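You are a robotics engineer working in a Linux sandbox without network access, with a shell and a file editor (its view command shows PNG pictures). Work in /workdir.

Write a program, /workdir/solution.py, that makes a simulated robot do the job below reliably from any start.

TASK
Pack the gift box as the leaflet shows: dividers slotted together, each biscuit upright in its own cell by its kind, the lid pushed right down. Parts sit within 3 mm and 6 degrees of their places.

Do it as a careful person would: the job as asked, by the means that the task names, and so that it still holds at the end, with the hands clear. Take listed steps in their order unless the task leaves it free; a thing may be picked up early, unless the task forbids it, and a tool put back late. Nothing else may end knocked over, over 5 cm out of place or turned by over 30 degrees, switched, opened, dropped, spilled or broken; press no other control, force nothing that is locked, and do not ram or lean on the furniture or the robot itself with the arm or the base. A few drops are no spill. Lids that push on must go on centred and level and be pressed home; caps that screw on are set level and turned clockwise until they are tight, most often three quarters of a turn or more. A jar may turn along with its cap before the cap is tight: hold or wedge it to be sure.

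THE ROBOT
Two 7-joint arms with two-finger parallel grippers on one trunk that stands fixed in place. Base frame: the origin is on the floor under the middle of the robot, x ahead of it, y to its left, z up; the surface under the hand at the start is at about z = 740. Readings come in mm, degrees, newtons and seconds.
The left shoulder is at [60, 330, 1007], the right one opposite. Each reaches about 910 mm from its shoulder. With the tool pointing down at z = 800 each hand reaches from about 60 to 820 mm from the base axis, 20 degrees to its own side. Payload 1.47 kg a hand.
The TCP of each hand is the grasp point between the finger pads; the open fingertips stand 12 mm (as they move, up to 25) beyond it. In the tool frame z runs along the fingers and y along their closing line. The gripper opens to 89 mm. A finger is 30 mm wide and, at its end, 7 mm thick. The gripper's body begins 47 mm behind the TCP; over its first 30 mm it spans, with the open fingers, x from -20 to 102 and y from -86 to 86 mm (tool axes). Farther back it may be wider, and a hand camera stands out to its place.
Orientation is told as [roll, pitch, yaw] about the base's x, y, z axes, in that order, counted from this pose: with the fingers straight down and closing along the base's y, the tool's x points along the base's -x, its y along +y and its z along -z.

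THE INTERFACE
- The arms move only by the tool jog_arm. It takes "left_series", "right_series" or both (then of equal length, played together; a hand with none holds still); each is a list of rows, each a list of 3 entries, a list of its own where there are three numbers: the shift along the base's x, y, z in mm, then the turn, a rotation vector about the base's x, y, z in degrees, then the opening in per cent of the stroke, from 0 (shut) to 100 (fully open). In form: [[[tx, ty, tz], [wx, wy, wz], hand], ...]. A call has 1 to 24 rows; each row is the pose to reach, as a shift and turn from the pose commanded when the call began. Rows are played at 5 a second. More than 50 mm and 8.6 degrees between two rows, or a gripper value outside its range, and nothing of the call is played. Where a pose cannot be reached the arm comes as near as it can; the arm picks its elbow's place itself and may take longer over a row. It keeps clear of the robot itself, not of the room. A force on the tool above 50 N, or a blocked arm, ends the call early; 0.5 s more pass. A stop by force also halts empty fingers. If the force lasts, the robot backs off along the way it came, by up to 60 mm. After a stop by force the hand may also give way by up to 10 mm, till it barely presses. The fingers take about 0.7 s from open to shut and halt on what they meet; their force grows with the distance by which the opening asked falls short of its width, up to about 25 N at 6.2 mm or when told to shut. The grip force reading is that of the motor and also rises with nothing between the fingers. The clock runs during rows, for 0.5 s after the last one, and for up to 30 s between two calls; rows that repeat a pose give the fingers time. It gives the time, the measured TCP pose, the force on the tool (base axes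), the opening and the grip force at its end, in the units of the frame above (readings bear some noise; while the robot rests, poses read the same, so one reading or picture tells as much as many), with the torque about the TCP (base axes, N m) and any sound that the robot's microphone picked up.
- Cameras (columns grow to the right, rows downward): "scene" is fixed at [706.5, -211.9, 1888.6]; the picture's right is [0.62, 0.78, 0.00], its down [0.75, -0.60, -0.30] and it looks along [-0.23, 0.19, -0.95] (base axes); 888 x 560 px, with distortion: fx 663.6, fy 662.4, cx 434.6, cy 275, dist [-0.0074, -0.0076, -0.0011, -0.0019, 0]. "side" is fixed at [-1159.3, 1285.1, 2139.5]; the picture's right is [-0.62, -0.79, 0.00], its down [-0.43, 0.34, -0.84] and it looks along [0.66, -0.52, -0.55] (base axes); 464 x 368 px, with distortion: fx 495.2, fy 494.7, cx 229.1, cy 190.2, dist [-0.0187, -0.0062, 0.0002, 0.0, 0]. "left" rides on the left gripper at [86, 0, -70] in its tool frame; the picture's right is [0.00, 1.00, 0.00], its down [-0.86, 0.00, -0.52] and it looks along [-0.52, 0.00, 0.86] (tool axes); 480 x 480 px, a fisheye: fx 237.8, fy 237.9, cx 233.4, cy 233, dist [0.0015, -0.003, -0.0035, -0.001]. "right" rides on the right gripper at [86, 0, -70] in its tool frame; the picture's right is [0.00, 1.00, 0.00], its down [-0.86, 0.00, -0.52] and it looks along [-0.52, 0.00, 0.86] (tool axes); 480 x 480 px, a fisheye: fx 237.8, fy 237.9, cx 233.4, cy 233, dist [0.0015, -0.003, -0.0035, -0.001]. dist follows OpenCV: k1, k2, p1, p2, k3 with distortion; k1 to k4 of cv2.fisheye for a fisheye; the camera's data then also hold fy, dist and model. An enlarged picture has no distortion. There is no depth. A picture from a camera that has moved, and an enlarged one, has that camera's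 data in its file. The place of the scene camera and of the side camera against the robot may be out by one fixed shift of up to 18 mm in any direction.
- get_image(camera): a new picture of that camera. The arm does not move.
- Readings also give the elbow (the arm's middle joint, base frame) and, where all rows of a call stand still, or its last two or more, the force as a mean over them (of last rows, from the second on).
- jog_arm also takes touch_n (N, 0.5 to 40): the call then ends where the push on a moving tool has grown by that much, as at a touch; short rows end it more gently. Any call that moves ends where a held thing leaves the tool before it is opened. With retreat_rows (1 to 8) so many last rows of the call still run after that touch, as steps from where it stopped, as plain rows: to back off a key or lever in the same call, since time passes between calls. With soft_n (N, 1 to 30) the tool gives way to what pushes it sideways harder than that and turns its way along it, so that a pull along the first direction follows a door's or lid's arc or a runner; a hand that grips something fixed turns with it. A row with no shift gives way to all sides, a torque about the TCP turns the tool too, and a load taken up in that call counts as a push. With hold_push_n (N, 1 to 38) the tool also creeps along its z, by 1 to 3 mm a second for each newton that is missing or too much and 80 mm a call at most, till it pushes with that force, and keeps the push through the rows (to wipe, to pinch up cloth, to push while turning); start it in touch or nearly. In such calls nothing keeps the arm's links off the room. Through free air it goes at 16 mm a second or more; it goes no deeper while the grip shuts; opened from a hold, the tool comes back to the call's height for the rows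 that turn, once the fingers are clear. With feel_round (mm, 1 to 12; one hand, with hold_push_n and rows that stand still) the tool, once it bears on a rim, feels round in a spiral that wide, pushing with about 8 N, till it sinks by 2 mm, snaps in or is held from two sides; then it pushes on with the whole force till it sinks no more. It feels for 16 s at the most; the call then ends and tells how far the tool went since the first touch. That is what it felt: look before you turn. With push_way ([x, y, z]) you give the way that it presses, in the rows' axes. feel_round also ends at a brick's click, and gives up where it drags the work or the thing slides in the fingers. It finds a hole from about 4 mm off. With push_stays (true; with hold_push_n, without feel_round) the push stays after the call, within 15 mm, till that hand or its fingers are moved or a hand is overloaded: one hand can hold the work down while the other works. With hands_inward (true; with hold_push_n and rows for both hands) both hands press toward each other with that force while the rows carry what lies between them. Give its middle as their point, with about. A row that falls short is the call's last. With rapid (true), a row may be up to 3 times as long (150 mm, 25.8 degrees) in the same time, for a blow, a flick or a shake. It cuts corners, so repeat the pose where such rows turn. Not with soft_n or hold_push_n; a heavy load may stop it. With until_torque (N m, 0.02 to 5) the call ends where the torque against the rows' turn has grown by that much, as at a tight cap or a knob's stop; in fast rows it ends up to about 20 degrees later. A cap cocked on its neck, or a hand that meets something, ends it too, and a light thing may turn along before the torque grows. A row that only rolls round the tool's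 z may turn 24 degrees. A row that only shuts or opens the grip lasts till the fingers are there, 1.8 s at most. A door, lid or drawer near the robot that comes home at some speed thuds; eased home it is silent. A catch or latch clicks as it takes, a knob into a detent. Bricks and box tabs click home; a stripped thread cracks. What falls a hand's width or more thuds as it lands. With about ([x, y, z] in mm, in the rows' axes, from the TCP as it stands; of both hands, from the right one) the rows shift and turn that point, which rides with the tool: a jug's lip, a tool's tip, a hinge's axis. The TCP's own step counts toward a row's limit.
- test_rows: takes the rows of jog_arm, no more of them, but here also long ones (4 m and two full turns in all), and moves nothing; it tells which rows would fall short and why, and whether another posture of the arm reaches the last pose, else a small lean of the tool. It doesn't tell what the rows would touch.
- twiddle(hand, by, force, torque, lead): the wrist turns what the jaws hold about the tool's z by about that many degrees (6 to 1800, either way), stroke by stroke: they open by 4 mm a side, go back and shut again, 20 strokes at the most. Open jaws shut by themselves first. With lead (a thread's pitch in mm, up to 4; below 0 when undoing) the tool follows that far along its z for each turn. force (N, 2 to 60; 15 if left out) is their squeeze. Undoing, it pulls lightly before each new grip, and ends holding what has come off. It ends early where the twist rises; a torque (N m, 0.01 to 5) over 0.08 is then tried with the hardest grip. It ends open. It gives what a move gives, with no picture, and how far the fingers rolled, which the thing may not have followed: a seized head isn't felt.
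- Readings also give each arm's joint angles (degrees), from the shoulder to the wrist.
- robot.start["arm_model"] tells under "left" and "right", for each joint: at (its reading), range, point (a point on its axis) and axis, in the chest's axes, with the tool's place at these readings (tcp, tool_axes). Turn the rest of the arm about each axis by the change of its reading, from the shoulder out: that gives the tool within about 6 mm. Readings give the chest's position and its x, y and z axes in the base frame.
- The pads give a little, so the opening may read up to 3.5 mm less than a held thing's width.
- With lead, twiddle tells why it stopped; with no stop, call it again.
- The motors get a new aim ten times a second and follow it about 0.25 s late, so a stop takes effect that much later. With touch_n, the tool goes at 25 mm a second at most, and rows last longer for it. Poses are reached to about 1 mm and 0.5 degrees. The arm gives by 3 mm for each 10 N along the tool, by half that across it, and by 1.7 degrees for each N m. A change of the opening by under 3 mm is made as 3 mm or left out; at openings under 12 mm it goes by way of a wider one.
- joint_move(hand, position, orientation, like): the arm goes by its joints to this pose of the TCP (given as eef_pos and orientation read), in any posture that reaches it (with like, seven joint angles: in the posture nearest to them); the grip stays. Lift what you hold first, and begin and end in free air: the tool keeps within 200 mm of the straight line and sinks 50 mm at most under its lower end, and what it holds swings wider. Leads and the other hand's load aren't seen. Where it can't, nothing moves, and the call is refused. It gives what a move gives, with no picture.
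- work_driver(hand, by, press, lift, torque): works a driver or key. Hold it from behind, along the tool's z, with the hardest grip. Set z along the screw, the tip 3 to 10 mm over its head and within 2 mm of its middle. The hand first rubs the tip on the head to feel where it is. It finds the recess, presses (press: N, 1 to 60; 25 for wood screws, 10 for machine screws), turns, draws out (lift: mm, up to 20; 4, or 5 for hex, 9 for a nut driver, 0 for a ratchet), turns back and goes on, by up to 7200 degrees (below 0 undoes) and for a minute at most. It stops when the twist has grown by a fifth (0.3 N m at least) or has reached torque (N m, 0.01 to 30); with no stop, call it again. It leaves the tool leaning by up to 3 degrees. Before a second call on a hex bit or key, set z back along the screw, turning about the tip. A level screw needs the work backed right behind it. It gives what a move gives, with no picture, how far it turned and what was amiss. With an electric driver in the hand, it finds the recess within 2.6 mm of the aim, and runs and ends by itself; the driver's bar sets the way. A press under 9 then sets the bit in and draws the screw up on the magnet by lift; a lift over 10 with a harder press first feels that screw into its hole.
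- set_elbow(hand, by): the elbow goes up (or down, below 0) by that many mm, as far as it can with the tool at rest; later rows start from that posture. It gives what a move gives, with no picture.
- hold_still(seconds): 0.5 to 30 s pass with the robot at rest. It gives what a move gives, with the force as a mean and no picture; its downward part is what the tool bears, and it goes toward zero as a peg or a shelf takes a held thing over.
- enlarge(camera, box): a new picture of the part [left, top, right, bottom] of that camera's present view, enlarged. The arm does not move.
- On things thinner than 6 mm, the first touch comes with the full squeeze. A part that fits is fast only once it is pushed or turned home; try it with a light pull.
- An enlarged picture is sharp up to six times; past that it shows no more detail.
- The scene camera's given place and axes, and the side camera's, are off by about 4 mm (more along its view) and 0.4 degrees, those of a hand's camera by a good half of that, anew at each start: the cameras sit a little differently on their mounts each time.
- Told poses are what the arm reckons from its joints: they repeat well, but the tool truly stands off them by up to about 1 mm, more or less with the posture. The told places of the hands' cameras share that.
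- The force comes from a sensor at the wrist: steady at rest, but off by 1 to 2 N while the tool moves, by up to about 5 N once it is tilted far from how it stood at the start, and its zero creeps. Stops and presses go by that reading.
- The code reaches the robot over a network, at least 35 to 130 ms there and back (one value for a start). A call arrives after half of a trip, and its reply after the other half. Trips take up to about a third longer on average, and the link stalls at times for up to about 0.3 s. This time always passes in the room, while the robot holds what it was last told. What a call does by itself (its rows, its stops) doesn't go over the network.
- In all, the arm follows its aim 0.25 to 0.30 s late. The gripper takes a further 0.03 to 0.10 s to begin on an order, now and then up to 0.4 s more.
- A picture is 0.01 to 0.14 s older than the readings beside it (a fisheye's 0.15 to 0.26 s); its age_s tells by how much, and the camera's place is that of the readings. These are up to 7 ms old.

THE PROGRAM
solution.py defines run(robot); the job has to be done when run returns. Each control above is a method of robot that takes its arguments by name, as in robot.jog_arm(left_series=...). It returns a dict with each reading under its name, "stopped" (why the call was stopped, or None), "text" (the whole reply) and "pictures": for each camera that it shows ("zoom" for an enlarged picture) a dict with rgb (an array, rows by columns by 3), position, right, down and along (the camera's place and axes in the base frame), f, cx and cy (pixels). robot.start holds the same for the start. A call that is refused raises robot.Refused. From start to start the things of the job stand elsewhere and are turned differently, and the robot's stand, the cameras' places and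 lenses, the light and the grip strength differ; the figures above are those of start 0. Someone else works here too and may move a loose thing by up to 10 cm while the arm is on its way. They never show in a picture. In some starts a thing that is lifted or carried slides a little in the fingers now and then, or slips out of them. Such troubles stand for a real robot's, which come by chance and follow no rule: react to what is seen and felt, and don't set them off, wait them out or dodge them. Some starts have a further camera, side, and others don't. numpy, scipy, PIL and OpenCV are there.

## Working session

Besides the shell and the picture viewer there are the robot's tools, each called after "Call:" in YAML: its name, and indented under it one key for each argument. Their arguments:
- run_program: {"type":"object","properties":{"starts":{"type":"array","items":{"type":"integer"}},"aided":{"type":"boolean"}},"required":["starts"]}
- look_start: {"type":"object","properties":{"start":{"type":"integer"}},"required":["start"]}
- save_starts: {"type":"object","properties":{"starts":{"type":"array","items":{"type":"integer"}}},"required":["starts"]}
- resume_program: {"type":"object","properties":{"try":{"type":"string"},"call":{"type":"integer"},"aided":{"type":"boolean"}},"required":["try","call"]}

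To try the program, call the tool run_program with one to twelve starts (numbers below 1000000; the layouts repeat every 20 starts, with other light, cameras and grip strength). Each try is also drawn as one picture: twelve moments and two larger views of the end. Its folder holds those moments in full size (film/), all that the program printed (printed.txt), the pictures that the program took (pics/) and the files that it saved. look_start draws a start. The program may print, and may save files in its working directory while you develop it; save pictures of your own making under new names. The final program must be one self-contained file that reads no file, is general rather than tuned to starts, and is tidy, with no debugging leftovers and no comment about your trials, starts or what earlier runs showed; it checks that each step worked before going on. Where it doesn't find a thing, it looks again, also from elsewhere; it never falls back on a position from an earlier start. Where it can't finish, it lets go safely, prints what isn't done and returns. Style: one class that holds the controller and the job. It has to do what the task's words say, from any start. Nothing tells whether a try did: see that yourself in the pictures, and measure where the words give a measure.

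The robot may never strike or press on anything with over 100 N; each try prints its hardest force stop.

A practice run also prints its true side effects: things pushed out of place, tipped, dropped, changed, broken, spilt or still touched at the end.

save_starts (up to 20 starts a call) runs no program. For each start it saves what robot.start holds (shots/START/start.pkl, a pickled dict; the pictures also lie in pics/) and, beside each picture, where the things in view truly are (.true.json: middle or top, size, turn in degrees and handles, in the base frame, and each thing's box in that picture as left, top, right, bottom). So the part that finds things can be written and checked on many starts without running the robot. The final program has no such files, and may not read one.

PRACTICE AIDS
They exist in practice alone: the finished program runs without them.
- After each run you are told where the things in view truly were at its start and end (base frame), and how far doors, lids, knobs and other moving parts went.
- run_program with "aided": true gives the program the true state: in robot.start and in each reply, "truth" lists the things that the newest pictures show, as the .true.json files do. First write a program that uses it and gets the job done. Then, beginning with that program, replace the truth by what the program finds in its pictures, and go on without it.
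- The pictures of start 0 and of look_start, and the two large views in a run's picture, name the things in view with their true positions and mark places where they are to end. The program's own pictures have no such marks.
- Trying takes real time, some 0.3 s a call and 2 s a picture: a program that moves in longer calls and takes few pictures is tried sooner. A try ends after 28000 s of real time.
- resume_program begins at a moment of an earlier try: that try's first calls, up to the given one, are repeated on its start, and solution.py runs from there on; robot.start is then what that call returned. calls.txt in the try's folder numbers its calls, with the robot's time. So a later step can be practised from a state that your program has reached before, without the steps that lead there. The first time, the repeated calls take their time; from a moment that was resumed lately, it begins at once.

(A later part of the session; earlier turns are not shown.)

```bash
cd /workdir; sed -n 1,420p src/g_packer.py
```

```text
# ---------------------------------------------------------------- the job

CARRY = 842.0  # the TCP's height at which a held part clears all that lies about
HIGH = 1060.0  # the TCP's height for looking round, above the leaflet
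MEETING = (400, 0, 980)  # where a part goes from one hand to the other
STATIONS = {'left': [(470, 300, 90), (600, 400, 60), (340, 420, 110), (500, 120, 90), (680, 260, 60)],
            'right': [(420, -270, -90), (540, -330, -90), (480, 20, -90), (330, -380, -110), (330, -120, -60)]}

# Grips: the tool's pose in the frame of the part that it holds.
DIVIDER_GRIP = pose((0, 0, 29), TOOL_DOWN)
LID_GRIP = pose((0, 0, 51), TOOL_DOWN)
BISCUIT_GRIP = pose((0, 0, 21), TOOL_DOWN)
CUP_GRIP = twist(about_x=180) @ pose((0, 0, 21), TOOL_DOWN)
FLANK_GRIP = twist(about_y=-90) @ pose((0, 0, 19), TOOL_DOWN)
SEATED = FLOOR + BISCUIT_HALF_HEIGHT


class Packer:
    """Drives the two arms through the job."""

    def __init__(self, robot):
        self.robot = robot
        self.now = robot.start
        self.opening = {hand: STROKE for hand in SIDE}
        self.mount = {hand: np.eye(4) for hand in SIDE}
        self.source = None  # the tool's pose when it took up the present part
        self.box = None
        self.leaflet = np.zeros((0, 3))
        self.loose = []  # the places of the loose biscuits last seen
        self.misses = []  # the places where a biscuit could not be measured or taken
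        self.empty = [(kind, cell) for kind, cells in CELLS.items() for cell in cells]
        self.to_do = ['dividers', 'biscuits', 'lid']

    def pack(self):
        try:
            self.get_ready()
            for step in (self.pack_dividers, self.pack_biscuits, self.pack_lid):
                step()
                self.to_do.pop(0)
        except (RuntimeError, self.robot.Refused) as trouble:
            print(f'Not done: {", ".join(self.to_do)} ({trouble}).')
        for hand in SIDE:
            with suppress(RuntimeError, self.robot.Refused):
                self.put_back(hand)
                self.park(hand)

    # ------------------------------------------------------------ moving

    def tool(self, hand):
        turn = Rotation.from_euler('xyz', self.now[hand + '_orientation'], degrees=True)
        return pose(self.now[hand + '_eef_pos'], turn.as_matrix() @ TOOL_DOWN)

    def width(self, hand):
        return self.now[hand + '_grip_width']

    def holds(self, hand, force=2):
        return self.width(hand) > self.opening[hand] + 1.2 and self.now[hand + '_gripper_force'] > force

    def play(self, hand, poses, **options):
        """Runs the tool through these poses; False if it was stopped or fell short."""
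        start = self.tool(hand)
        for first in range(0, len(poses), 24):
            batch = poses[first:first + 24]
            rows = [[(goal[:3, 3] - start[:3, 3]).tolist(), turn_between(start, goal).tolist(),
                     100 * self.opening[hand] / STROKE] for goal in batch]
            self.now = self.robot.jog_arm(**{hand + '_series': rows}, **options)
            start = batch[-1]
            if self.now['stopped'] or not near(self.tool(hand), start, 6, 3):
                return False
        return True

    def way(self, hand, goal, step=45):
        return sweep(hand, self.tool(hand), goal, self.now[hand + '_joint angles'][6], step)

    def move(self, hand, goal, step=45, **options):
        return self.play(hand, self.way(hand, goal, step) + [goal], **options)

    def feel(self, hand, goal, force=4):
        """Moves slowly; False if it touched something on the way."""
        return self.move(hand, goal, 4, touch_n=force)

    def close_in(self, hand, goal):
        """Goes to a grip along the tool's axis, feeling the last of the way."""
        return self.move(hand, goal @ twist(z=-22)) and self.feel(hand, goal)

    def grip(self, hand, opening):
        self.opening[hand] = opening
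        self.play(hand, [self.tool(hand)])

    def pinch(self, hand, width):
        """Closes by small steps on a frail thing of about this width, till it is held with 5 to 15 N."""
        for opening in width + np.array([3, -2, -5, -8]):
            self.grip(hand, opening)
            if self.holds(hand, 5):
                return True
        return False

    def rise(self, hand, height=CARRY):
        below = height - self.tool(hand)[2, 3]
        return below < 3 or self.move(hand, raised(self.tool(hand), below), 25)

    def travel(self, hand, goal):
        """Goes to a pose over the things on the table and round the leaflet. False if its load fell."""
        loaded, other = self.holds(hand), self.tool(OTHER[hand])
        if other[1, 3] * SIDE[hand] > -330 or other[2, 3] < 980:
            self.park(OTHER[hand])
        for _ in range(3):
            arrived = (self.rise(hand, min(CARRY, goal[2, 3]))
                       and all(self.move(hand, stop) for stop in self.stops(hand, goal)))
            if loaded and not self.holds(hand):
                return False
            if arrived:
                return True
            self.rise(hand, 930)
            self.lift_elbow(hand, self.tool(hand))
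        raise RuntimeError(f'the {hand} hand cannot get to {goal[:3, 3].round()}')

    def stops(self, hand, goal):
        gaps = [clearance(stop, 60, self.leaflet) for stop in [self.tool(hand)] + self.way(hand, goal, 25)]
        if min(gaps) >= min(25, gaps[0] - 1, gaps[-1] - 1):
            return [goal]
        front = self.leaflet[:, 0].min() - 110
        return [level(min(front - stop[0, 3], 0), 0, 0) @ stop for stop in (self.tool(hand), goal)] + [goal]

    def park(self, hand):
        self.rise(hand)
        for stop in self.stops(hand, downward(360, 400 * SIDE[hand], 1020, 90 * SIDE[hand])):
            self.move(hand, stop)

    def lift_elbow(self, hand, goal):
        """Goes to a pose by the joints, into the posture with the elbow up. False if it can't."""
        like = [-SIDE[hand] * azimuth(hand, goal[:3, 3]), -10, 0, 125, 0, 70, wrist_angle(hand, goal)]
        turn = Rotation.from_matrix(goal[:3, :3] @ TOOL_DOWN).as_euler('xyz', degrees=True)
        try:
            self.now = self.robot.joint_move(hand=hand, position=goal[:3, 3].tolist(), orientation=turn.tolist(),
                                             like=[float(angle) for angle in like])
        except self.robot.Refused:
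            return False
        return True

    def effort(self, hand, tool):
        """What it costs the arm to take a pose: near its limits a lot, else the turn of its wrist."""
        wrist = wrist_angle(hand, tool)
        return (10 * max(abs(wrist) - 155, 0) + abs(wrist - self.now[hand + '_joint angles'][6]) / 60
                + overreach(hand, raised(tool, max(CARRY - tool[2, 3], 0))))

    def easiest(self, hand, poses, opening, obstacles=()):
        """Of these tool poses the one that keeps clear of things and that the arm takes most easily."""
        points = np.vstack([self.leaflet, *obstacles])
        return min(poses, key=lambda tool: self.effort(hand, tool) - min(clearance(tool, opening, points), 14)
                   - min(clearance(tool, opening, self.leaflet), 40) / 5)

    def either_way(self, hand, frame, grip):
        """A part's frame, or that turned by half a turn, whichever the hand can better hold it in."""
        return self.easiest(hand, [frame @ level(0, 0, 0, turn) @ grip for turn in (0, 180)], 30) @ inverse(grip)

    def lift(self, hand, part, height=CARRY):
        """Lifts a gripped part; returns its frame in the tool's, or None if it stayed behind or fell."""
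        self.source = self.tool(hand)
        held = inverse(self.source) @ part
        held[1, 3] = 0
        return held if self.rise(hand, height) and self.holds(hand) else None

    def put_back(self, hand):
        """Sets down what the hand holds where it came from, or as near there as it gets."""
        if self.holds(hand):
            with suppress(RuntimeError):
                self.travel(hand, raised(self.source, 60))
            self.feel(hand, raised(self.tool(hand), TABLE - self.tool(hand)[2, 3]))
            self.grip(hand, self.width(hand) + 12)
            self.rise(hand)

    def meet(self, giver, held, grips, opening):
        """Holds a part out, and brings the other hand before it for one of these grips; returns that grip."""
        taker, side = OTHER[giver], SIDE[giver]
        lean = angle_between(UP, (held @ grips[0])[:3, 2]) / 2
        wanted = twist(about_x=side * lean)[:3, :3] @ -UP
        offers = [level(*MEETING) @ twist(about_x=-side * lean) @ downward(0, 0, 0, yaw) @ level(*-held[:3, 3])
                  for yaw in (0, 90, 180, 270)]

        def cost(choice):
            take = choice[0] @ held @ choice[1]
            return (10 * angle_between(take[:3, 2], wanted) + abs(wrist_angle(giver, choice[0]))
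                    + abs(wrist_angle(taker, take)))

        offer, grip = min(((offer, grip) for offer in offers for grip in grips), key=cost)
        self.opening[taker] = opening
        if not (self.travel(giver, downward(*offer[:3, 3], tool_yaw(offer))) and self.move(giver, offer)):
            return None
        before = offer @ held @ grip @ twist(z=-45)
        ready = self.move(taker, before @ twist(z=-90)) and self.move(taker, before)
        return grip if ready and self.holds(giver) else None

    def pass_over(self, giver, part, gripped):
        """Ends a meeting: the giver lets go if the other hand has the part. Returns its frame in that tool's."""
        taker = OTHER[giver]
        held = inverse(self.tool(taker)) @ part
        held[1, 3] = 0
        leaver = giver if gripped else taker
        self.grip(leaver, self.width(leaver) + 16)
        self.move(leaver, self.tool(leaver) @ twist(z=-120), 25)
        self.park(leaver)
        return held if self.holds(taker) else None

    # ------------------------------------------------------------ looking

    def look(self, hand):
        picture = self.robot.get_image(camera=hand)['pictures'][hand]
        return make_view(picture, self.tool(hand), self.width(hand), self.mount[hand])

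    def look_from(self, hand, goal):
        """A view from this pose, or from as near it as the arm's reach and the leaflet allow."""
        for _ in range(15):
            if overreach(hand, goal) or clearance(goal, 60, self.leaflet) < 20:
                goal = level(*unit(((60, 330 * SIDE[hand], 0) - goal[:3, 3]) * (1, 1, 0)) * 10) @ goal
        self.travel(hand, goal)
        return self.look(hand)

    def look_down(self, hand, x, y, yaw):
        """A view from high above a place. The elbow wanders as the arm works; here it is put up again."""
        goal = downward(x, y, HIGH, yaw) @ twist(-CAMERA_PLACE[0])
        self.travel(hand, goal)
        if abs(self.now[hand + '_joint angles'][2]) > 20:
            self.lift_elbow(hand, goal)
        return self.look(hand)

    def look_round(self, *hands):
        """Views of the table from above, one after the other, each with the hand that took it."""
        for hand in hands:
            for station in STATIONS[hand]:
                yield hand, self.look_down(hand, *station)

    def look_over(self, hand, place, height):
        """A view from nearly straight above a place in the box."""
        poses = [downward(*place[:2], height, heading(self.box) + turn) @ twist(-55) for turn in (0, 90, 180, 270)]
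        return self.look_from(hand, self.easiest(hand, poses, 50))

    def get_ready(self):
        for hand in ('right', 'left'):
            for x, y, z, yaw in ((400, 350, 1020, 90), (450, 330, 1060, 60), (400, 400, 1060, 130)):
                if self.lift_elbow(hand, downward(x, y * SIDE[hand], z, yaw * SIDE[hand])):
                    break
        views = [self.look_down('left', 500, 230, 90), self.look_down('right', 500, 40, -90)]
        self.find_box('right', views[-1])
        leaflet = seek_leaflet(views, self.box)
        if leaflet is not None:
            self.leaflet = leaflet
        for hand in ('left', 'right'):
            self.calibrate(hand)

    def find_box(self, hand, view=None, load=None):
        """Finds the box in this view or else from other places; load is the frame of a lid in the hand."""
        places = [(480, 40), (480, 170 * SIDE[hand]), (480, -130 * SIDE[hand]), (350, 40), (600, 40)]
        for view in chain([view] if view else [], (self.look_down(hand, *place, 90 * SIDE[hand]) for place in places)):
            if load is not None:
                hide_lid(view, view.tool @ load)
            box = seek_frame(view, lid=False)
            if box is not None:
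                turn = heading(box) if self.box is None else heading(self.box) + wrap(heading(box) - heading(self.box), 180)
                self.box = level(box[0, 3], box[1, 3], TABLE, turn)
                return
        raise RuntimeError('the box is not to be seen')

    def see_box(self, hand, view):
        """Measures the box anew. False if it has been moved, and had to be found again."""
        box = fit_shape([view], BOX_SHAPE, self.box, (10, 10, 0, 0, 0, 5))
        if box is None:
            self.find_box(hand, view)
            return False
        stayed = apart(box[:3, 3], self.box[:3, 3]) < 5
        self.box = box
        return stayed

    def view_box(self, hand, spot=(0, 0), height=930):
        """A view from above a spot of the box, with the box measured in it."""
        for _ in range(4):
            view = self.look_over(hand, apply(self.box, (*spot, 0)), height)
            if self.see_box(hand, view):
                return view
        raise RuntimeError('the box cannot be measured')

    def calibrate(self, hand):
        """Measures how the camera sits on the hand, by spinning it over the box at two heights."""
        for _ in range(4):
            x, y = self.box[:2, 3]
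            views = [self.look_from(hand, downward(x, y, height, azimuth(hand, (x, y)) + 180 + SIDE[hand] * wrist))
                     for wrist, height in ((-135, 960), (-45, 865), (45, 960), (135, 865))]
            mount, box, share = fit_mount(views, self.box)
            if share > 0.6:
                self.mount[hand], self.box = mount, box
                return
            self.find_box(hand)
        raise RuntimeError(f'the {hand} camera cannot be measured')

    # ------------------------------------------------------------ dividers

    def pack_dividers(self):
        for length, x, y, turn in DIVIDERS:
            slot = level(x, y, FLOOR - TABLE, turn)
            for _ in range(6):
                held = self.fetch_divider('right', length)
                if held is not None and self.insert_divider('right', length, held, slot):
                    break
            else:
                raise RuntimeError('a divider does not go in')

    def fetch_divider(self, hand, length):
        """Takes a divider of this length; returns its frame in the tool's, or None."""
        self.opening[hand] = 50
        for _, view in self.look_round(hand):
            strips = [frame for kind, _, frame in seek_strips(view, TRAY + DIVIDER_HEIGHT)
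                      if kind == length and not within(self.box, BOX, frame[:3, 3])]
            for strip in sorted(strips, key=lambda frame: apart(frame[:3, 3], view.eye)):
                frame = fit_shape([view], divider_shape(length), raised(strip, -DIVIDER_HEIGHT), (10, 10, 0, 0, 0, 5))
                if frame is not None:
                    return self.take_divider(hand, length, frame)
        raise RuntimeError('a divider is not to be seen')

    def take_divider(self, hand, length, frame):
        frame = self.either_way(hand, frame, DIVIDER_GRIP)
        self.opening[hand] = 20
        view = self.look_from(hand, frame @ DIVIDER_GRIP @ twist(length / 2 - 30 - CAMERA_PLACE[0], 0, -45))
        frame = fit_shape([view], divider_shape(length), frame, (10, 10, 0, 0, 0, 5))
        if frame is None:
            return None
        if self.move(hand, raised(frame @ DIVIDER_GRIP, 40)) and self.close_in(hand, frame @ DIVIDER_GRIP):
            self.grip(hand, 0)
        if not self.holds(hand) or self.width(hand) > 5:
            self.grip(hand, 20)
            return None
        return self.lift(hand, pose(frame[:3, 3], self.tool(hand)[:3, :3] @ TOOL_DOWN))

    def insert_divider(self, hand, length, held, slot):
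        """Puts a held divider into its slot in the box and makes sure that it is there. False if it fell."""
        for _ in range(8):
            goal = self.either_way(hand, self.box @ slot, inverse(held))
            turned = inverse(self.box) @ goal
            if not self.travel(hand, raised(goal, BOX[2] + 16) @ inverse(held)):
                return False
            view = self.look(hand)
            if not self.see_box(hand, view):
                continue
            frame = fit_shape([view], divider_shape(length), view.tool @ held, (3, 0.5, 0, 0, 0, 0.3))
            if frame is not None:
                held = inverse(view.tool) @ frame
            if self.lower_divider(hand, length, held, self.box @ turned):
                self.grip(hand, 16)
                self.check_divider(hand, length, turned)
                return True
            if not self.holds(hand):
                return False
        raise RuntimeError('a divider does not go in')

    def lower_divider(self, hand, length, held, goal):
        """Dips one end under the rim first, sets it near the wall and then brings the rest down level."""
        rim, dip = RIM - FLOOR, np.degrees(12 / length)
        stages = [(-2, rim + 14, dip), (-2, rim + 10, dip), (-2, rim + 6, dip), (-2, rim + 2.5, dip), (0.5, rim + 2, dip),
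                  (0.5, rim - 1, dip * 2 / 3), (0.5, rim - 4, dip / 3), (0.5, rim - 7, 0)]
        stages += [(0, height, 0) for height in np.arange(rim - 11, -7, -3.5)]
        self.play(hand, [goal @ twist(x, 0, z, 0, pitch) @ inverse(held) for x, z, pitch in stages], touch_n=5)
        if not self.holds(hand) or (self.tool(hand) @ held)[2, 3] > FLOOR + 9:
            return False
        self.feel(hand, raised(self.tool(hand), -3), 5)
        return True

    def check_divider(self, hand, length, slot):
        """Makes sure by an oblique view that a divider is down in its slot, and presses it down if it isn't."""
        over = raised(self.box @ slot @ DIVIDER_GRIP, 65)
        for aside in (80, -80, 60, -60):
            view = self.look_from(hand, over @ twist(-30, aside))
            self.see_box(hand, view)
            goal = self.box @ slot
            frame = fit_shape([view], divider_shape(length), goal, (0, 2, 0, 0, 0, 1), (5, 3))
            ends = [(end * length / 2, 0, 0) for end in (1, -1)]
            if frame is not None and np.abs(apply(inverse(goal) @ frame, ends)[:, 1]).max() < 2.5:
                return
            if aside == -80:
                self.grip(hand, 0)
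                for x in (0, length / 2 - 25, 25 - length / 2):
                    top = goal @ pose((x, 0, DIVIDER_HEIGHT + fingertip(0)), TOOL_DOWN)
                    self.travel(hand, raised(top, 45))
                    self.feel(hand, raised(top, -4), 8)
        raise RuntimeError('a divider does not sit in its slot')

    # ------------------------------------------------------------ biscuits

    def pack_biscuits(self):
        for _ in range(18):
            kind, cell = self.empty[0]
            hand, biscuit = self.find_biscuit(kind)
            place = biscuit.place
            biscuit = self.measure_biscuit(hand, biscuit)
            held = biscuit and self.take_biscuit(hand, biscuit)
            if held is not None and biscuit.axis[2] < 0.6:
                hand, held = OTHER[hand], self.turn_biscuit(hand, held, kind)
            if held is None:
                self.misses.append(place)
            else:
                self.place_biscuit(hand, cell, held)
            for arm in SIDE:
                self.put_back(arm)
            view = self.view_box(hand)
            self.empty = [(kind, cell) for kind, cell in self.empty if self.seated(view, kind, cell) is None]
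            if not self.empty:
                return self.centre_biscuits(hand)
        raise RuntimeError(f'{len(self.empty)} cells are still empty')

    def seated(self, view, kind, cell):
        """Where a biscuit of this kind stands in a cell, or None if there is none."""
        middle = apply(self.box, (*cell, SEATED - TABLE))
        biscuit = fit_biscuit([view], kind, middle, UP, np.diag([2.5, 2.5, 0]), 0, 6)
        return biscuit.place if biscuit.score > 0.42 and apart(biscuit.place, middle) < 7.5 else None

    def find_biscuit(self, kind):
        """A loose biscuit of this kind or else one that hides its kind, and the hand to take it with."""
        def missed(place):
            return sum(apart(place, miss) < 20 for miss in self.misses)
```

```bash
cd /workdir; sed -n 420,600p src/g_packer.py; echo -------; cat dev/tail.py; echo -------; cat dev/x_drops.py; echo ------; cat dev/lab.py; echo -----; cat dev/s2.py; cat dev/held.py
```

```text
        others = []
        for hand, view in self.look_round('left', 'right'):
            found = [(sort, place) for sort, place in seek_biscuits(view) if self.is_loose(view, place)]
            self.loose = [place for _, place in found]
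            for sort, place in sorted(found, key=lambda thing: (missed(thing[1]), apart(thing[1], view.eye))):
                if sort in (kind, None) and missed(place) < 4:
                    ray = unit(place - view.eye) * 6
                    biscuit = fit_biscuit([view], sort, place, UP if sort else -UP, np.vstack([np.eye(3)[:2] * 3, ray]), 0, 5)
                    if biscuit.score > 0.3 and sort and not missed(place):
                        return hand, biscuit
                    if biscuit.score > 0.3:
                        others.append((missed(place) - biscuit.score, hand, biscuit, self.loose))
            if others and view.tool[1, 3] < 300:
                break
        if not others:
            raise RuntimeError(f'a {kind} biscuit is not to be seen')
        _, hand, biscuit, self.loose = min(others, key=lambda other: other[0])
        return hand, biscuit

    def is_loose(self, view, place):
        """Whether a place is on the table, and neither on the leaflet nor in a filled cell."""
        filled = [apply(self.box, (*cell, 0)) for kind in CELLS for cell in CELLS[kind] if (kind, cell) not in self.empty]
        return (place[0] > 190 and all(apart(place, cell) > 15 for cell in filled)
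                and not covers(self.leaflet, view.eye, place))

    def best_grip(self, hand, biscuit):
        """The tool's pose for taking a biscuit; for one far away the tool leans."""
        frame = standing_on(biscuit.place, biscuit.axis)
        grip = BISCUIT_GRIP if biscuit.axis[2] > 0.6 else CUP_GRIP if biscuit.axis[2] < -0.6 else FLANK_GRIP
        obstacles = [rim_points(self.box, BOX, (20, BOX[2])), rim_points(level(*biscuit.place[:2], TRAY - 12), (22, 22), (0,))]
        obstacles += [other + np.pad(AROUND[::2] * 21, ((0, 0), (0, 1))) for other in self.loose
                      if apart(other, biscuit.place) > 30]
        if grip is FLANK_GRIP:
            return min((frame @ level(0, 0, 0, yaw) @ grip for yaw in range(0, 360, 5)), key=lambda tool: tool[2, 2])
        for lean in (0, 15, 30, 45):
            leaned = twist(about_y=lean * np.sign(biscuit.axis[2])) @ grip
            best = self.easiest(hand, [frame @ level(0, 0, 0, yaw) @ leaned for yaw in range(0, 360, 10)], 58, obstacles)
            if not overreach(hand, raised(best, 70)):
                break
        return best

    def measure_biscuit(self, hand, biscuit):
        """Looks at a biscuit from close by and from three sides; returns its pose, or None."""
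        self.opening[hand] = 58
        over = raised(self.best_grip(hand, biscuit), 45)
        views = [self.look_from(hand, over @ twist(*aside)) for aside in ((0, 90, -10), (0, -90, -10), (0, 0, 0))]
        return size_up_biscuit(views, biscuit)

    def take_biscuit(self, hand, biscuit):
        """Takes a biscuit; returns its frame in the tool's, or None."""
        grip = self.best_grip(hand, biscuit)
        self.travel(hand, grip @ twist(z=-45))
        if not (self.close_in(hand, grip) and self.pinch(hand, 40)):
            self.grip(hand, 58)
            return None
        across = self.tool(hand)[:3, 1]
        return self.lift(hand, pose(biscuit.place, np.column_stack(
            [unit(np.cross(across, biscuit.axis)), across, unit(biscuit.axis - across * (across @ biscuit.axis))])))

    def turn_biscuit(self, giver, held, kind):
        """The other hand takes over a biscuit by its top, if it is of this kind; returns its frame in that tool's."""
        taker = OTHER[giver]
        grip = self.meet(giver, held, [level(0, 0, 0, yaw) @ BISCUIT_GRIP for yaw in (90, 270)], 58)
        part, gripped = self.tool(giver) @ held, False
        if grip is not None:
            view = self.look(taker)
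            fits = [fit_biscuit([view], sort, part[:3, 3], part[:3, 2], np.diag([2, 2, 0]) @ part[:3, :3].T, 0) for sort in CELLS]
            seen = max(fits, key=lambda biscuit: biscuit.score)
            if seen.score > 0.3 and seen.kind == kind:
                part[:3, 3] = seen.place
                gripped = self.close_in(taker, part @ grip) and self.pinch(taker, 40)
        return self.pass_over(giver, part, gripped)

    def place_biscuit(self, hand, cell, held):
        """Lowers a biscuit into a cell, as far as the fingers can go, and lets it go."""
        at_end, at_side = abs(cell[0]) > 60, abs(cell[1]) > 30
        turns = (0, 90, 180, 270) if at_end == at_side else (0, 180) if at_end else (90, 270)
        tips = apply(inverse(held), [(x, 0, fingertip(self.width(hand))) for x in (15, -15)])[:, 2].min()
        height = (RIM if at_end and at_side else FLOOR + DIVIDER_HEIGHT) + 1.5 - tips
        for _ in range(3):
            goal = self.easiest(hand, [self.box @ level(*cell, height - TABLE, turn) @ inverse(held) for turn in turns], 50)
            turned = inverse(self.box) @ goal
            if not self.travel(hand, raised(goal, SEATED + 55 - height)):
                return
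            view = self.look(hand)
            cv2.fillConvexPoly(view.free, cv2.convexHull(np.int32(project(view, apply(view.tool @ held, SKIN * 1.15)))), 0)
            if self.see_box(hand, view):
                goal = self.box @ turned
                if self.holds(hand) and self.move(hand, raised(goal, SEATED + 46 - height)) and self.feel(hand, goal):
                    self.grip(hand, 47)
                self.rise(hand)
                return

    def centre_biscuits(self, hand):
        """Measures the biscuits row by row, and draws each that is off to the middle of its cell."""
        self.opening[hand] = 0
        for x in (-76.5, -25.5, 25.5, 76.5):
            for _ in range(5):
                view = self.view_box(hand, (x, 0), 870)
                places = [(self.seated(view, kind, cell), apply(self.box, (*cell, SEATED - TABLE)))
                          for kind in CELLS for cell in CELLS[kind] if cell[0] == x]
                off = [(place, middle) for place, middle in places if place is not None and apart(place, middle) > 1.6]
                if not off and all(place is not None for place, _ in places):
                    break
                for place, middle in off:
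                    self.drag_biscuit(hand, place, middle)
            else:
                print('Not done: a biscuit may be off the middle of its cell.')

    def drag_biscuit(self, hand, place, goal):
        """Rests the shut fingertips lightly on a biscuit's top and slides it to the goal."""
        top = downward(*place[:2], SEATED + BISCUIT_HALF_HEIGHT + fingertip(0), tool_yaw(self.tool(hand)))
        self.travel(hand, raised(top, 25))
        if self.feel(hand, raised(top, 2.5), 3):
            self.play(hand, [self.tool(hand)] * 4, hold_push_n=3)
            start = self.tool(hand)
            self.play(hand, [level(*(goal - place) * share) @ start for share in (0.25, 0.5, 0.75, 1, 1)], hold_push_n=3)
        self.move(hand, raised(self.tool(hand), 25), 6)

    # ------------------------------------------------------------ lid

    def pack_lid(self):
        for _ in range(6):
            self.opening['right'] = 40
            self.view_box('right')
            held = self.fetch_lid('right')
            if held is not None and self.put_lid_on('right', held):
                return
        raise RuntimeError('the lid does not go on')

    def fetch_lid(self, hand):
        """Takes the lid by its bow; returns its frame in the tool's, or None."""
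        for _, view in self.look_round(hand):
            lid = seek_frame(view, lid=True)
            if lid is not None:
                break
        else:
            raise RuntimeError('the lid is not to be seen')
        lid = self.measure_lid(hand, self.either_way(hand, lid, LID_GRIP))
        if lid is None:
            return None
        if self.close_in(hand, lid @ LID_GRIP):
            self.grip(hand, 0)
        if not self.holds(hand) or not 12 < self.width(hand) < 24:
            self.grip(hand, 40)
            return None
        return self.lift(hand, lid, CARRY + 15)

    def measure_lid(self, hand, lid):
        views = [self.look_from(hand, lid @ LID_GRIP @ twist(x, 0, z)) for x, z in ((-60, -110), (0, -45))]
        return fit_shape(views, LID_SHAPE, lid, (10, 10, 5, 2, 2, 5))

    def put_lid_on(self, hand, held):
        """Sets the lid on the box and presses it home. False if it fell, or doesn't sit afterwards."""
        for _ in range(6):
            goal = self.either_way(hand, self.box @ level(0, 0, BOX[2] + 2.5 - LID[2]), inverse(held))
            if not self.travel(hand, raised(goal, 45) @ inverse(held)):
                return False
            view = self.look(hand)
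            lid = fit_shape([view], LID_SHAPE, view.tool @ held, (3, 1, 3, 0.3, 2, 1))
            if lid is not None:
                held = inverse(view.tool) @ lid
            self.move(hand, raised(goal, 28) @ inverse(held), 20)
            self.feel(hand, raised(goal, -6) @ inverse(held), 5)
            if not self.holds(hand):
                return False
            if (self.tool(hand) @ held)[2, 3] < goal[2, 3] + 6:
                self.feel(hand, raised(self.tool(hand), -8), 12)
                self.grip(hand, 40)
                lid = self.measure_lid(hand, goal)
                return lid is not None and near(lid, goal, 5, 2) and lid[2, 3] < goal[2, 3] + 2.5
            self.find_box(hand, load=held)
        raise RuntimeError('the lid does not go on')


def run(robot):
    Packer(robot).pack()
-------


# ======================= development only =======================
import pickle as _pk, functools as _ft, sys as _sys, traceback as _tb
np.set_printoptions(suppress=True, precision=2, linewidth=200)
_LOG = open('log.txt', 'w', buffering=1)
_P = [None]
def _log(*a): print('%6.1f' % _P[0].now['time'], *a, file=_LOG)
def _fmt(x):
    if isinstance(x, np.ndarray) and x.shape == (4, 4):
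        return 'T(%.1f %.1f %.1f|%.1f t%.1f)' % (*x[:3, 3], heading(x) if x[2, 2] > 0.01 else tool_yaw(x), np.degrees(np.arccos(min(1, abs(x[2, 2])))))
    if isinstance(x, SimpleNamespace):
        if hasattr(x, 'rgb'): return 'v%s' % getattr(x, 'n', '?')
        if hasattr(x, 'score'): return 'B(%s %s t%.0f s%.2f)' % (x.kind, x.place.round(1), angle_between(x.axis, UP), x.score)
        if hasattr(x, 'half'): return 'S%d' % (2 * x.half[0])
    if isinstance(x, (list, tuple)): return '[' + ' '.join(_fmt(y) for y in x[:14]) + ']'
    if isinstance(x, np.ndarray): return str(x.round(1)).replace('\n', '') if x.size < 10 else 'arr'
    if isinstance(x, float): return '%.2f' % x
    return str(x)
def _wrap(f, name, method, enter=True):
    @_ft.wraps(f)
    def g(*a, **k):
        b = a[1:] if method else a
        if enter: _log('>', name, *map(_fmt, b))
        r = f(*a, **k)
        _log('<' if enter else ' ', name, *([] if enter else map(_fmt, b[:3])), '=', _fmt(r))
        return r
    return g
_QUIET = set('tool width holds play way move feel grip rise travel stops park easiest either_way look look_round effort close_in lift look_from look_down look_over view_box pack is_loose seated best_grip pinch put_back'.split())
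for _n, _f in list(vars(Packer).items()):
    if callable(_f) and not _n.startswith('_') and _n not in _QUIET: setattr(Packer, _n, _wrap(_f, _n, True))
for _n in ('fit_shape', 'fit_biscuit', 'seek_frame', 'seek_biscuits', 'seek_strips'):
    globals()[_n] = _wrap(globals()[_n], _n, False, False)
_fm = fit_mount
def fit_mount(*a):
    r = _fm(*a); _log('  mount', r[0][:3, 3], Rotation.from_matrix(r[0][:3, :3]).as_rotvec(degrees=True), _fmt(r[1]), round(r[2], 2)); return r
class _Robot:
    def __init__(s, r): s.r = r; s.start = r.start; s.Refused = r.Refused; s.pic = None; s.calls = 0
    def __getattr__(s, n):
        def g(**k):
            s.calls += 1
            r = getattr(s.r, n)(**k)
            if n == 'get_image': s.pic = r
            if n in ('jog_arm', 'joint_move'):
                h = k.get('hand') or ('left' if 'left_series' in k else 'right')
                snd = [l[:90] for l in r['text'].split('\n') if any(w in l for w in ('thud', 'click', 'crack', 'short'))]
                if r['stopped'] or snd or 'touch_n' in k:
                    _log('  call', s.calls, h, r[h + '_eef_pos'], r[h + '_orientation'], 'F', r[h + '_force'], 'M', r[h + '_moment'], 'w', r[h + '_grip_width'], (r['stopped'] or '')[:120], *snd)
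            return r
        return g
_look = Packer.look
_N = [0]
_LAST = {}
def _inhand(s, hand, r):
    if not s.holds(hand) or not r.get('truth'): return []
    T = s.tool(hand)
    t = min(r['truth'], key=lambda t: np.linalg.norm(t['centre'] - apply(T, (0, 0, 28))))
    return ['HELD', t['name'][:9], apply(inverse(T), t['centre']).round(1), 'yaw', round(wrap(t['yaw'] - tool_yaw(T), 180), 1), 'tilt', t['tilt'], 'F', s.now[hand + '_gripper_force']]
def _look2(s, hand):
    v = _look(s, hand); _N[0] += 1; v.n = _N[0]; r = s.robot.pic
    _pk.dump(dict(pic=r['pictures'][hand], truth=r.get('truth'), now={k: x for k, x in s.now.items() if k.startswith(hand)}, hand=hand, mount=s.mount[hand], box=s.box), open('v%d.pkl' % v.n, 'wb'))
    _log('  look v%d' % v.n, 'call', s.robot.calls, hand, _fmt(v.tool), 'w', s.width(hand), 'J3 %.0f' % s.now[hand + '_joint angles'][2], *_inhand(s, hand, r))
    return v
Packer.look = _look2
def _new(robot):
    p = Packer(_Robot(robot)); _P[0] = p
    return p
def run(robot):
    p = _new(robot)
    try: p.pack()
    except Exception: _tb.print_exc(); _log(_tb.format_exc())
-------


_BOXES = [(531,58),(475,105),(475,91),(484,-52),(452,55),(512,45),(503,29),(506,16),(430,90),(572,84),(581,-1),(535,14),(485,6),(423,53),(553,107),(537,-21),(538,48),(485,-59),(477,-34),(506,102)]
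def _layout(p):
    c = [t['centre'] for t in p.now['truth'] if t['name'] == 'gift box'][0]
    return int(np.argmin([apart(c, b) for b in _BOXES]))
def _drop_on_way(p, hand, goal, share, step=45):
    start = p.tool(hand); poses = p.way(hand, goal, step)[:23]; poses.append(poses[-1])
    k = int(round(share * (len(poses) - 2)))
    rows = [[(g[:3, 3] - start[:3, 3]).tolist(), turn_between(start, g).tolist(), 100 * (p.opening[hand] if i < k else p.width(hand) + 7) / STROKE] for i, g in enumerate(poses)]
    p.opening[hand] = p.width(hand) + 7
    p.now = p.robot.jog_arm(**{hand + '_series': rows})
def _truth(p): return p.robot.pic.get('truth') or []
def _round(p, hand, c, tag):
    p.opening[hand] = 50
    yaw = 90 * SIDE[hand]
    ns = []
    for dx, dy, z in ((0, 0, 110), (90, 0, 110), (-90, 0, 110), (0, 70, 100)):
        v = p.look_from(hand, downward(c[0], c[1], c[2] + z, yaw) @ twist(-70 + dy, dx)); ns.append(v.n)
    _log('DATA', tag, ns)
def _moved(before, after, word):
    best = None
    for t in after:
        if word in t['name']:
            d = min([np.linalg.norm(np.subtract(t['centre'], b['centre'])) + abs(t['tilt'] - b['tilt']) for b in before if b['name'] == t['name']] or [0])
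            if best is None or d > best[0]: best = (d, t)
    return best
def run(robot):
    p = _new(robot); n = _layout(p); rnd = np.random.default_rng(n)
    _log('LAYOUT', n)
    try:
        if n in (15, 17, 2, 10): return p.pack()
        p.get_ready()
        if n in (7, 8, 11, 13):
            todo = DIVIDERS
            if n in (11, 13):
                for length, x, y, turn in DIVIDERS[:2]:
                    p.insert_divider('right', length, p.fetch_divider('right', length), level(x, y, 4, turn))
                todo = DIVIDERS[2:]
            shares = {7: (0.4, -1, 0.7, 0.1, -1), 8: (-1, 0.9, -1, 0.5, 0.2), 11: (1, -1, 0.8), 13: (0.85, 0.3, 1)}[n]
            for (length, x, y, turn), share in zip(todo, shares):
                try: held = p.fetch_divider('right', length)
                except RuntimeError: continue
                if held is None: continue
                p.look('right'); before = _truth(p); src = p.source
                if share < 0:
                    p.move('right', raised(src, 15)); _drop_on_way(p, 'right', raised(src, 60), 0.6, 25)
                else:
                    goal = p.either_way('right', p.box @ level(x, y, 4, turn), inverse(held))
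                    _drop_on_way(p, 'right', raised(goal, BOX[2] + 16) @ inverse(held), share)
                c = p.tool('right')[:3, 3] if share > 0.6 or share < 0 else (src[:3, 3] + p.tool('right')[:3, 3]) / 2
                v = p.look_down('right', c[0], c[1], -90)
                m = _moved(before, _truth(p), 'divider'); _log('DROP', v.n, m)
                _round(p, 'right', m[1]['centre'], 'divider %d' % length)
            return
        p.pack_dividers()
        for k in range(9):
            kind, cell = p.empty[0]
            hand, b = p.find_biscuit(kind); b = p.measure_biscuit(hand, b); held = b and p.take_biscuit(hand, b)
            if held is None: continue
            if k < (4 if n in (0, 1) else 3):
                p.place_biscuit(hand, cell, held); v = p.view_box(hand); p.seated(v, kind, cell); p.empty.pop(0); continue
            p.empty.pop(0)
            spot = apply(p.box, (rnd.uniform(-80, 80), rnd.uniform(-50, 50), 0))
            goal = downward(spot[0], spot[1], 836, tool_yaw(p.tool(hand)) + rnd.uniform(-40, 40))
            if k % 2:
                p.travel(hand, goal); p.look(hand); before = _truth(p); _drop_on_way(p, hand, raised(goal, 50), 0.5, 25)
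            else:
                p.travel(hand, level(0, 140, 0) @ goal); p.look(hand); before = _truth(p); _drop_on_way(p, hand, level(0, -30, 0) @ goal, 0.6)
            v = p.view_box(hand)
            m = _moved(before, _truth(p), 'biscuit'); _log('DROP', v.n, kind, m)
            _round(p, hand, m[1]['centre'] if m[0] > 10 else spot + (0, 0, 25), 'biscuit ' + kind)
    except Exception: _tb.print_exc(); _log(_tb.format_exc())
------
import glob,pickle,sys,time
sys.path.insert(0,'/workdir/dev')
from mont import mont
for f in sorted(glob.glob('/workdir/src/[a-f]_*.py')): exec(compile(open(f).read(),f,'exec'),globals())
np.set_printoptions(suppress=True,precision=2,linewidth=220)
def rundir(s): return sorted(glob.glob(f'/workdir/runs/*_start{s}'))[-1]
def loadv(f,mount=np.eye(4)):
    d=pickle.load(open(f if f.endswith('.pkl') else f+'.pkl','rb')); h=d['hand']; n=d['now']
    T=pose(n[h+'_eef_pos'],Rotation.from_euler('xyz',n[h+'_orientation'],degrees=True).as_matrix()@TOOL_DOWN)
    v=make_view(d['pic'],T,n[h+'_grip_width'],d.get('mount',mount)); v.truth=d.get('truth'); v.hand=h; v.now=n
    return v
def coll(s,name): return loadv(glob.glob(f'/workdir/runs/01[012]_start{s}')[0]+'/'+name)
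def bgr(v,g=0.8): return np.clip(255*(v.rgb[:,:,::-1]/255.)**g,0,255).astype(np.uint8).copy()
def show(ims,cols,size=None): mont(ims,'/workdir/v/m.png',cols,size)
def dots(im,uv,col,k=1,r=1):
    for p in np.reshape(uv,(-1,2)): cv2.circle(im,(int((p[0]+.5)*k*16-8),int((p[1]+.5)*k*16-8)),int(r*16),col,-1,cv2.LINE_AA,4)
def label(im,t): cv2.putText(im,str(t),(3,13),0,0.45,(0,255,255),1); return im
def overlay(v,form,frame,k=1,reach=3):
    im=cv2.resize(bgr(v),None,fx=k,fy=k,interpolation=cv2.INTER_CUBIC)
    P,_,_=outline(form,apply(inverse(frame),v.eye)); dots(im,project(v,apply(frame,P)),(255,0,0),k,0.8)
    t=trace(v,form,frame,reach)
    if len(t.rays): dots(im,project(v,v.eye+100*t.rays@v.camera[:3,:3].T),(0,255,0),k,0.8)
    return im
def old(f,T=None,w=38,mount=np.eye(4)):
    d=pickle.load(open(f+'.pkl','rb')); pic=list(d['pictures'].values())[0]
    R=Rotation.from_matrix(np.column_stack([pic['right'],pic['down'],pic['along']])).as_matrix()
    v=make_view(pic,pose(pic['position'],R)@inverse(pose(CAMERA_PLACE,CAMERA_AXES)),w,mount); v.truth=d.get('truth'); return v
def patch(v,c,half=40,g=0.4):
    a=unit(np.subtract(c,v.eye)); r=unit(np.cross(v.camera[:3,1],a)); d=np.cross(a,r)
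    s=np.arange(-half,half,g); return sample(v.rgb,project(v,np.array(c)+s[None,:,None]*r+s[:,None,None]*d))
-----
exec(open('/workdir/dev/lab.py').read())
ims=[]
for a in sys.argv[2:]:
    d,ns=a.split(':')
    for n in ns.split(','):
        v=loadv(f'{rundir(d) if "_" not in d else "/workdir/runs/"+d}/v{n}'); ims.append(label(bgr(v)[:370],d+':'+n))
show(ims,int(sys.argv[1]))
import sys,re,numpy as np
for r in sys.argv[1:]:
    out=[]
    for l in open(r+'/log.txt'):
        m=re.search(r'look v(\d+).*HELD (\w+).*\[(.*)\] yaw (\S+) tilt (\S+) F (\S+)',l)
        if m:
            p=np.array(m[3].split(),float)
            if np.linalg.norm(p[:2])>30: continue
            z=23 if m[2] in('long','short') else 27.5
            if abs(p[2]-z)>1.5 or abs(p[0])>2 or float(m[5])>2: out.append(f'v{m[1]} {m[2][:4]} {p} t{m[5]}')
        if 'thud' in l or 'left the' in l or 'leaves' in l or 'slip' in l: out.append(l[:200])
    print(r[-7:],*out,sep=' | ')
```

```bash
cd /workdir; ls runs | tail -30; ls runs/022_start62 | head -20; tail -60 runs/022_start62/log.txt | cut -c1-220
```

```text
014_start40
014_start43
015_start43
016_start43
017_start43
018_start43
019_start41
019_start44
019_start45
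019_start47
019_start48
019_start51
019_start53
019_start56
020_start53
021_start44
021_start46
021_start56
022_start60
022_start61
022_start62
022_start63
022_start65
022_start67
022_start68
022_start70
022_start71
022_start73
022_start75
022_start77
calls.txt
film
film.png
log.txt
pics
printed.txt
solution.py
v1.pkl
v10.pkl
v100.pkl
v101.pkl
v102.pkl
v103.pkl
v104.pkl
v105.pkl
v106.pkl
v107.pkl
v108.pkl
v109.pkl
v11.pkl
 625.6   look v118 call 395 left T(563.6 1.6 871.0|10.5 t0.0) w 57.6 J3 20
 627.3   look v119 call 397 left T(546.7 91.2 861.2|10.6 t0.1) w 57.6 J3 20
 627.3   fit_biscuit [v117 v118 v119] None [546.8  90.2 795.2] = B(None [551.3  85.1 744.9] t180 s0.50)
 627.3   fit_biscuit [v117 v118 v119] None [551.3  85.1 744.9] = B(None [549.   83.4 745.3] t139 s0.55)
 627.3 < measure_biscuit = B(None [549.   83.4 745.3] t139 s0.55)
 627.3 > take_biscuit left B(None [549.   83.4 745.3] t139 s0.55)
 632.8 < take_biscuit = None
 632.8   call 401 left [566.5, 105.1, 823.9] [-24.9, 33.8, 11.5] F [-0.2, -0.2, 0.7] M [0.13, 0.04, -0.09] w 57.6 stopped in row 3 (left hand): the held thing left the tool; the commanded pose is now the measured one
 633.9   call 402 left [567.9, 104.8, 787.8] [-25.3, 33.7, 11.3] F [-0.1, -0.2, 1.5] M [0.1, 0.01, -0.05] w 57.9 stopped in row 12 (left hand): the force on the tool changed by as much as was asked; the commanded pose no
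 642.9   look v120 call 406 left T(476.5 144.5 929.1|87.3 t0.2) w 69.9 J3 27
 642.9 > see_box left v120
 642.9   fit_shape [v120] S212 T(474.2 89.5 740.0|177.3 t0.0) = T(469.3 90.5 740.0|177.3 t0.0)
 642.9 < see_box = True
 642.9   fit_biscuit [v120] chocolate [548.1 137.8 760. ] = B(chocolate [552.  136.2 760. ] t0 s0.14)
 642.9   fit_biscuit [v120] vanilla [392.9  94.1 760. ] = B(vanilla [396.4 106.7 760. ] t0 s0.18)
 642.9   fit_biscuit [v120] vanilla [545.7  86.9 760. ] = B(vanilla [535.   98.2 760. ] t0 s0.22)
 642.9   fit_biscuit [v120] vanilla [441.4  40.8 760. ] = B(vanilla [428.3  50.5 760. ] t0 s0.28)
 642.9   fit_biscuit [v120] vanilla [497.2 140.2 760. ] = B(vanilla [487.5 139.6 760. ] t0 s0.14)
 642.9   fit_biscuit [v120] pistachio [492.4  38.4 760. ] = B(pistachio [482.8  43.  760. ] t0 s-0.04)
 642.9   fit_biscuit [v120] pistachio [446.2 142.7 760. ] = B(pistachio [436.5 141.9 760. ] t0 s0.03)
 642.9   fit_biscuit [v120] pistachio [443.8  91.7 760. ] = B(pistachio [443.4  91.4 760. ] t0 s-0.06)
 642.9   fit_biscuit [v120] pistachio [494.8  89.3 760. ] = B(pistachio [485.9  85.4 760. ] t0 s-0.04)
 642.9 > find_biscuit chocolate
 646.6   look v121 call 408 left T(469.5 386.6 1060.2|90.2 t0.3) w 69.9 J3 6
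 646.6   seek_biscuits v121 = [[vanilla [727.1 204.1 768. ]] [chocolate [755.1 230.1 768. ]] [chocolate [701.1 242.1 768. ]] [pistachio [321.1 250.1 768. ]] [pistachio [427.1 256.1 768. ]] [None [109.1 272.1 768. ]] [van
 646.6   fit_biscuit [v121] chocolate [287.1 468.1 768. ] = B(chocolate [275.5 479.3 749.6] t0 s0.25)
 649.2   look v122 call 410 left T(642.6 474.2 1058.6|59.7 t0.2) w 69.9 J3 5
 649.2   seek_biscuits v122 = [[chocolate [893.  158.4 768. ]] [chocolate [1003.   168.4  768. ]] [vanilla [721.  196.4 768. ]] [chocolate [903.  222.4 768. ]] [chocolate [703.  240.4 768. ]] [vanilla [799.  244.4 768. ]
 649.2   fit_biscuit [v122] None [847.  334.4 768. ] = B(None [837.9 323.1 763.6] t180 s-0.00)
 649.2   fit_biscuit [v122] chocolate [289.  470.4 768. ] = B(chocolate [271.7 475.4 752.7] t0 s0.10)
 652.5   look v123 call 412 left T(311.1 500.1 1061.0|110.0 t0.2) w 69.9 J3 -3
 652.5   seek_biscuits v123 = [[pistachio [321.9 250.9 768. ]] [None [ 95.9 278.9 768. ]] [vanilla [217.9 282.9 768. ]] [None [131.9 312.9 768. ]] [None [135.9 336.9 768. ]] [None [211.9 364.9 768. ]] [vanilla [423.9 386
 652.5   fit_biscuit [v123] None [211.9 364.9 768. ] = B(None [215.7 375.3 762.6] t180 s0.12)
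 652.5   fit_biscuit [v123] None [249.9 554.9 768. ] = B(None [238.5 554.3 754.4] t180 s-0.01)
 656.7 > lift_elbow left T(500.0 206.0 1060.0|90.0 t0.0)
 659.0 < lift_elbow = True
 659.0   look v124 call 415 left T(499.9 206.1 1059.8|90.1 t0.4) w 69.9 J3 6
 659.0   seek_biscuits v124 = [[vanilla [743.1   4.7 768. ]] [chocolate [823.1  32.7 768. ]] [chocolate [773.1  36.7 768. ]] [None [487.1  44.7 768. ]] [None [435.1  46.7 768. ]] [chocolate [715.1  46.7 768. ]] [vanilla 
 659.0   fit_biscuit [v124] None [441.1 148.7 768. ] = B(None [453.  143.1 792.2] t180 s0.35)
 659.0   fit_biscuit [v124] chocolate [575.1 130.7 768. ] = B(chocolate [559.2 132.1 761.8] t0 s-0.02)
 659.0   fit_biscuit [v124] chocolate [573.1 158.7 768. ] = B(chocolate [568.1 154.3 757.4] t0 s-0.02)
 659.0   fit_biscuit [v124] None [487.1  96.7 768. ] = B(None [495.9  92.9 795.6] t180 s0.35)
 659.0   fit_biscuit [v124] None [439.1  98.7 768. ] = B(None [448.9  95.1 789.8] t180 s0.40)
 659.0   fit_biscuit [v124] None [487.1  44.7 768. ] = B(None [493.4  46.3 792.6] t180 s0.44)
 659.0   fit_biscuit [v124] None [435.1  46.7 768. ] = B(None [446.6  48.4 789.6] t180 s0.46)
 659.0 < find_biscuit = [left B(None [453.  143.1 792.2] t180 s0.35)]
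 659.0 > measure_biscuit left B(None [453.  143.1 792.2] t180 s0.35)
 662.6   look v125 call 417 left T(362.4 141.6 868.3|90.2 t0.3) w 57.9 J3 15
 664.5   look v126 call 419 left T(544.2 144.5 867.9|90.7 t0.0) w 57.9 J3 10
 666.0   look v127 call 421 left T(452.5 143.2 858.8|90.7 t0.1) w 57.9 J3 13
 666.0   fit_biscuit [v125 v126 v127] None [453.  143.1 792.2] = B(None [444.3 143.6 746.1] t180 s0.53)
 666.0   fit_biscuit [v125 v126 v127] None [444.3 143.6 746.1] = B(None [439.4 142.7 746.4] t134 s0.61)
 666.0 < measure_biscuit = B(None [439.4 142.7 746.4] t134 s0.61)
 666.0 > take_biscuit left B(None [439.4 142.7 746.4] t134 s0.61)
 671.3 > lift_elbow left T(478.5 169.1 920.1|97.0 t46.0)
 672.3 < lift_elbow = True
 675.7 > lift_elbow left T(479.0 168.7 924.0|96.7 t45.7)
 676.6 < lift_elbow = True
 680.0 > lift_elbow left T(478.7 168.4 923.6|96.7 t45.7)
 680.8 < lift_elbow = True
```

View /workdir/start0/pics/000_scene.png

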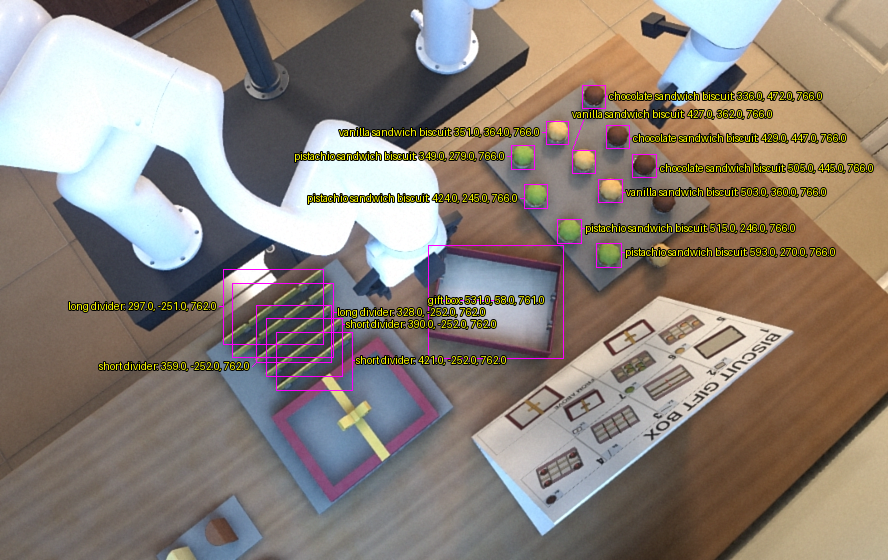

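```bash
cd /workdir; for r in runs/019_* runs/020_* runs/021_* runs/022_*; do echo "== $r $(tail -1 $r/log.txt | cut -c1-8) $(grep -c 'DROP' $r/log.txt)"; grep -n "left the tool" $r/log.txt | cut -c1-150; done | head -120
```

```text
== runs/019_start41  567.2 < 0
== runs/019_start44  192.4   0
== runs/019_start45   13.2   0
== runs/019_start47  373.6   0
== runs/019_start48  142.6 < 0
== runs/019_start51  280.7   0
== runs/019_start53  552.4 < 0
== runs/019_start56  402.9   0
== runs/020_start53  633.0   0
69: 613.6   call 72 left [396.9, 53.4, 817.2] [0.0, 0.0, 168.8] F [-0.1, -0.5, -0.1] M [0.08, -0.02, 0.0] w 29.6 stopped in row 3 (left hand): the hel
77: 631.8   call 86 left [347.2, 62.8, 816.7] [0.0, 0.1, 168.7] F [0.1, -0.8, 0.0] M [0.12, 0.01, 0.01] w 28.9 stopped in row 3 (left hand): the held 
== runs/021_start44  182.4   0
96: 116.1   call 70 right [428.7, -240.8, 841.6] [0.1, 0.1, -89.9] F [-0.1, 0.1, 0.0] M [0.0, -0.01, 0.0] w 0.0 stopped in row 4 (right hand): the hel
== runs/021_start46  733.7 < 0
== runs/021_start56 1617.2 < 0
345: 342.1   call 229 left [472.9, 91.8, 927.1] [0.0, 0.2, 135.0] F [0.0, -0.2, -0.4] M [0.03, -0.01, -0.01] w 34.4 stopped in row 4 (left hand): the 
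1340:1373.7   call 1004 left [383.9, 300.5, 841.8] [-0.3, 0.0, 80.5] F [0.5, 0.5, -0.1] M [-0.08, 0.09, -0.03] w 34.0 stopped in row 3 (left hand): th
1431:1460.7   call 1073 left [526.0, 216.8, 848.3] [0.1, 0.2, 118.3] F [0.3, 0.4, 0.1] M [-0.07, 0.05, -0.03] w 34.0 stopped in row 7 (left hand): the
1564:1596.2   call 1171 left [468.2, 70.1, 841.3] [0.2, -0.3, 163.2] F [0.7, 0.2, 0.0] M [-0.03, 0.1, -0.02] w 34.4 stopped in row 2 (left hand): the 
== runs/022_start60  439.3 D 5
== runs/022_start61  2
== runs/022_start62  680.8 < 0
749: 632.8   call 401 left [566.5, 105.1, 823.9] [-24.9, 33.8, 11.5] F [-0.2, -0.2, 0.7] M [0.13, 0.04, -0.09] w 57.6 stopped in row 3 (left hand): th
== runs/022_start63  0
== runs/022_start65  0
== runs/022_start67  168.3 D 4
== runs/022_start68  1
== runs/022_start70  563.9 < 0
276: 266.8   call 188 left [596.4, 422.5, 842.1] [-0.3, -0.2, 80.7] F [0.1, 0.3, 0.1] M [-0.03, 0.02, -0.01] w 37.6 stopped in row 4 (left hand): the 
== runs/022_start71  164.9   2
== runs/022_start73  0
68:  86.7   call 54 right [254.5, -259.0, 842.0] [0.0, -0.3, -91.8] F [0.0, -0.2, 0.2] M [0.04, -0.01, 0.0] w 0.0 stopped in row 4 (right hand): the h
== runs/022_start75  796.0 < 0
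== runs/022_start77  131.6 < 0
69:  90.2   call 55 right [296.3, -358.6, 842.5] [0.1, -0.4, -85.2] F [-0.3, -0.5, 0.0] M [0.07, -0.04, 0.0] w 0.0 stopped in row 4 (right hand): the 
```

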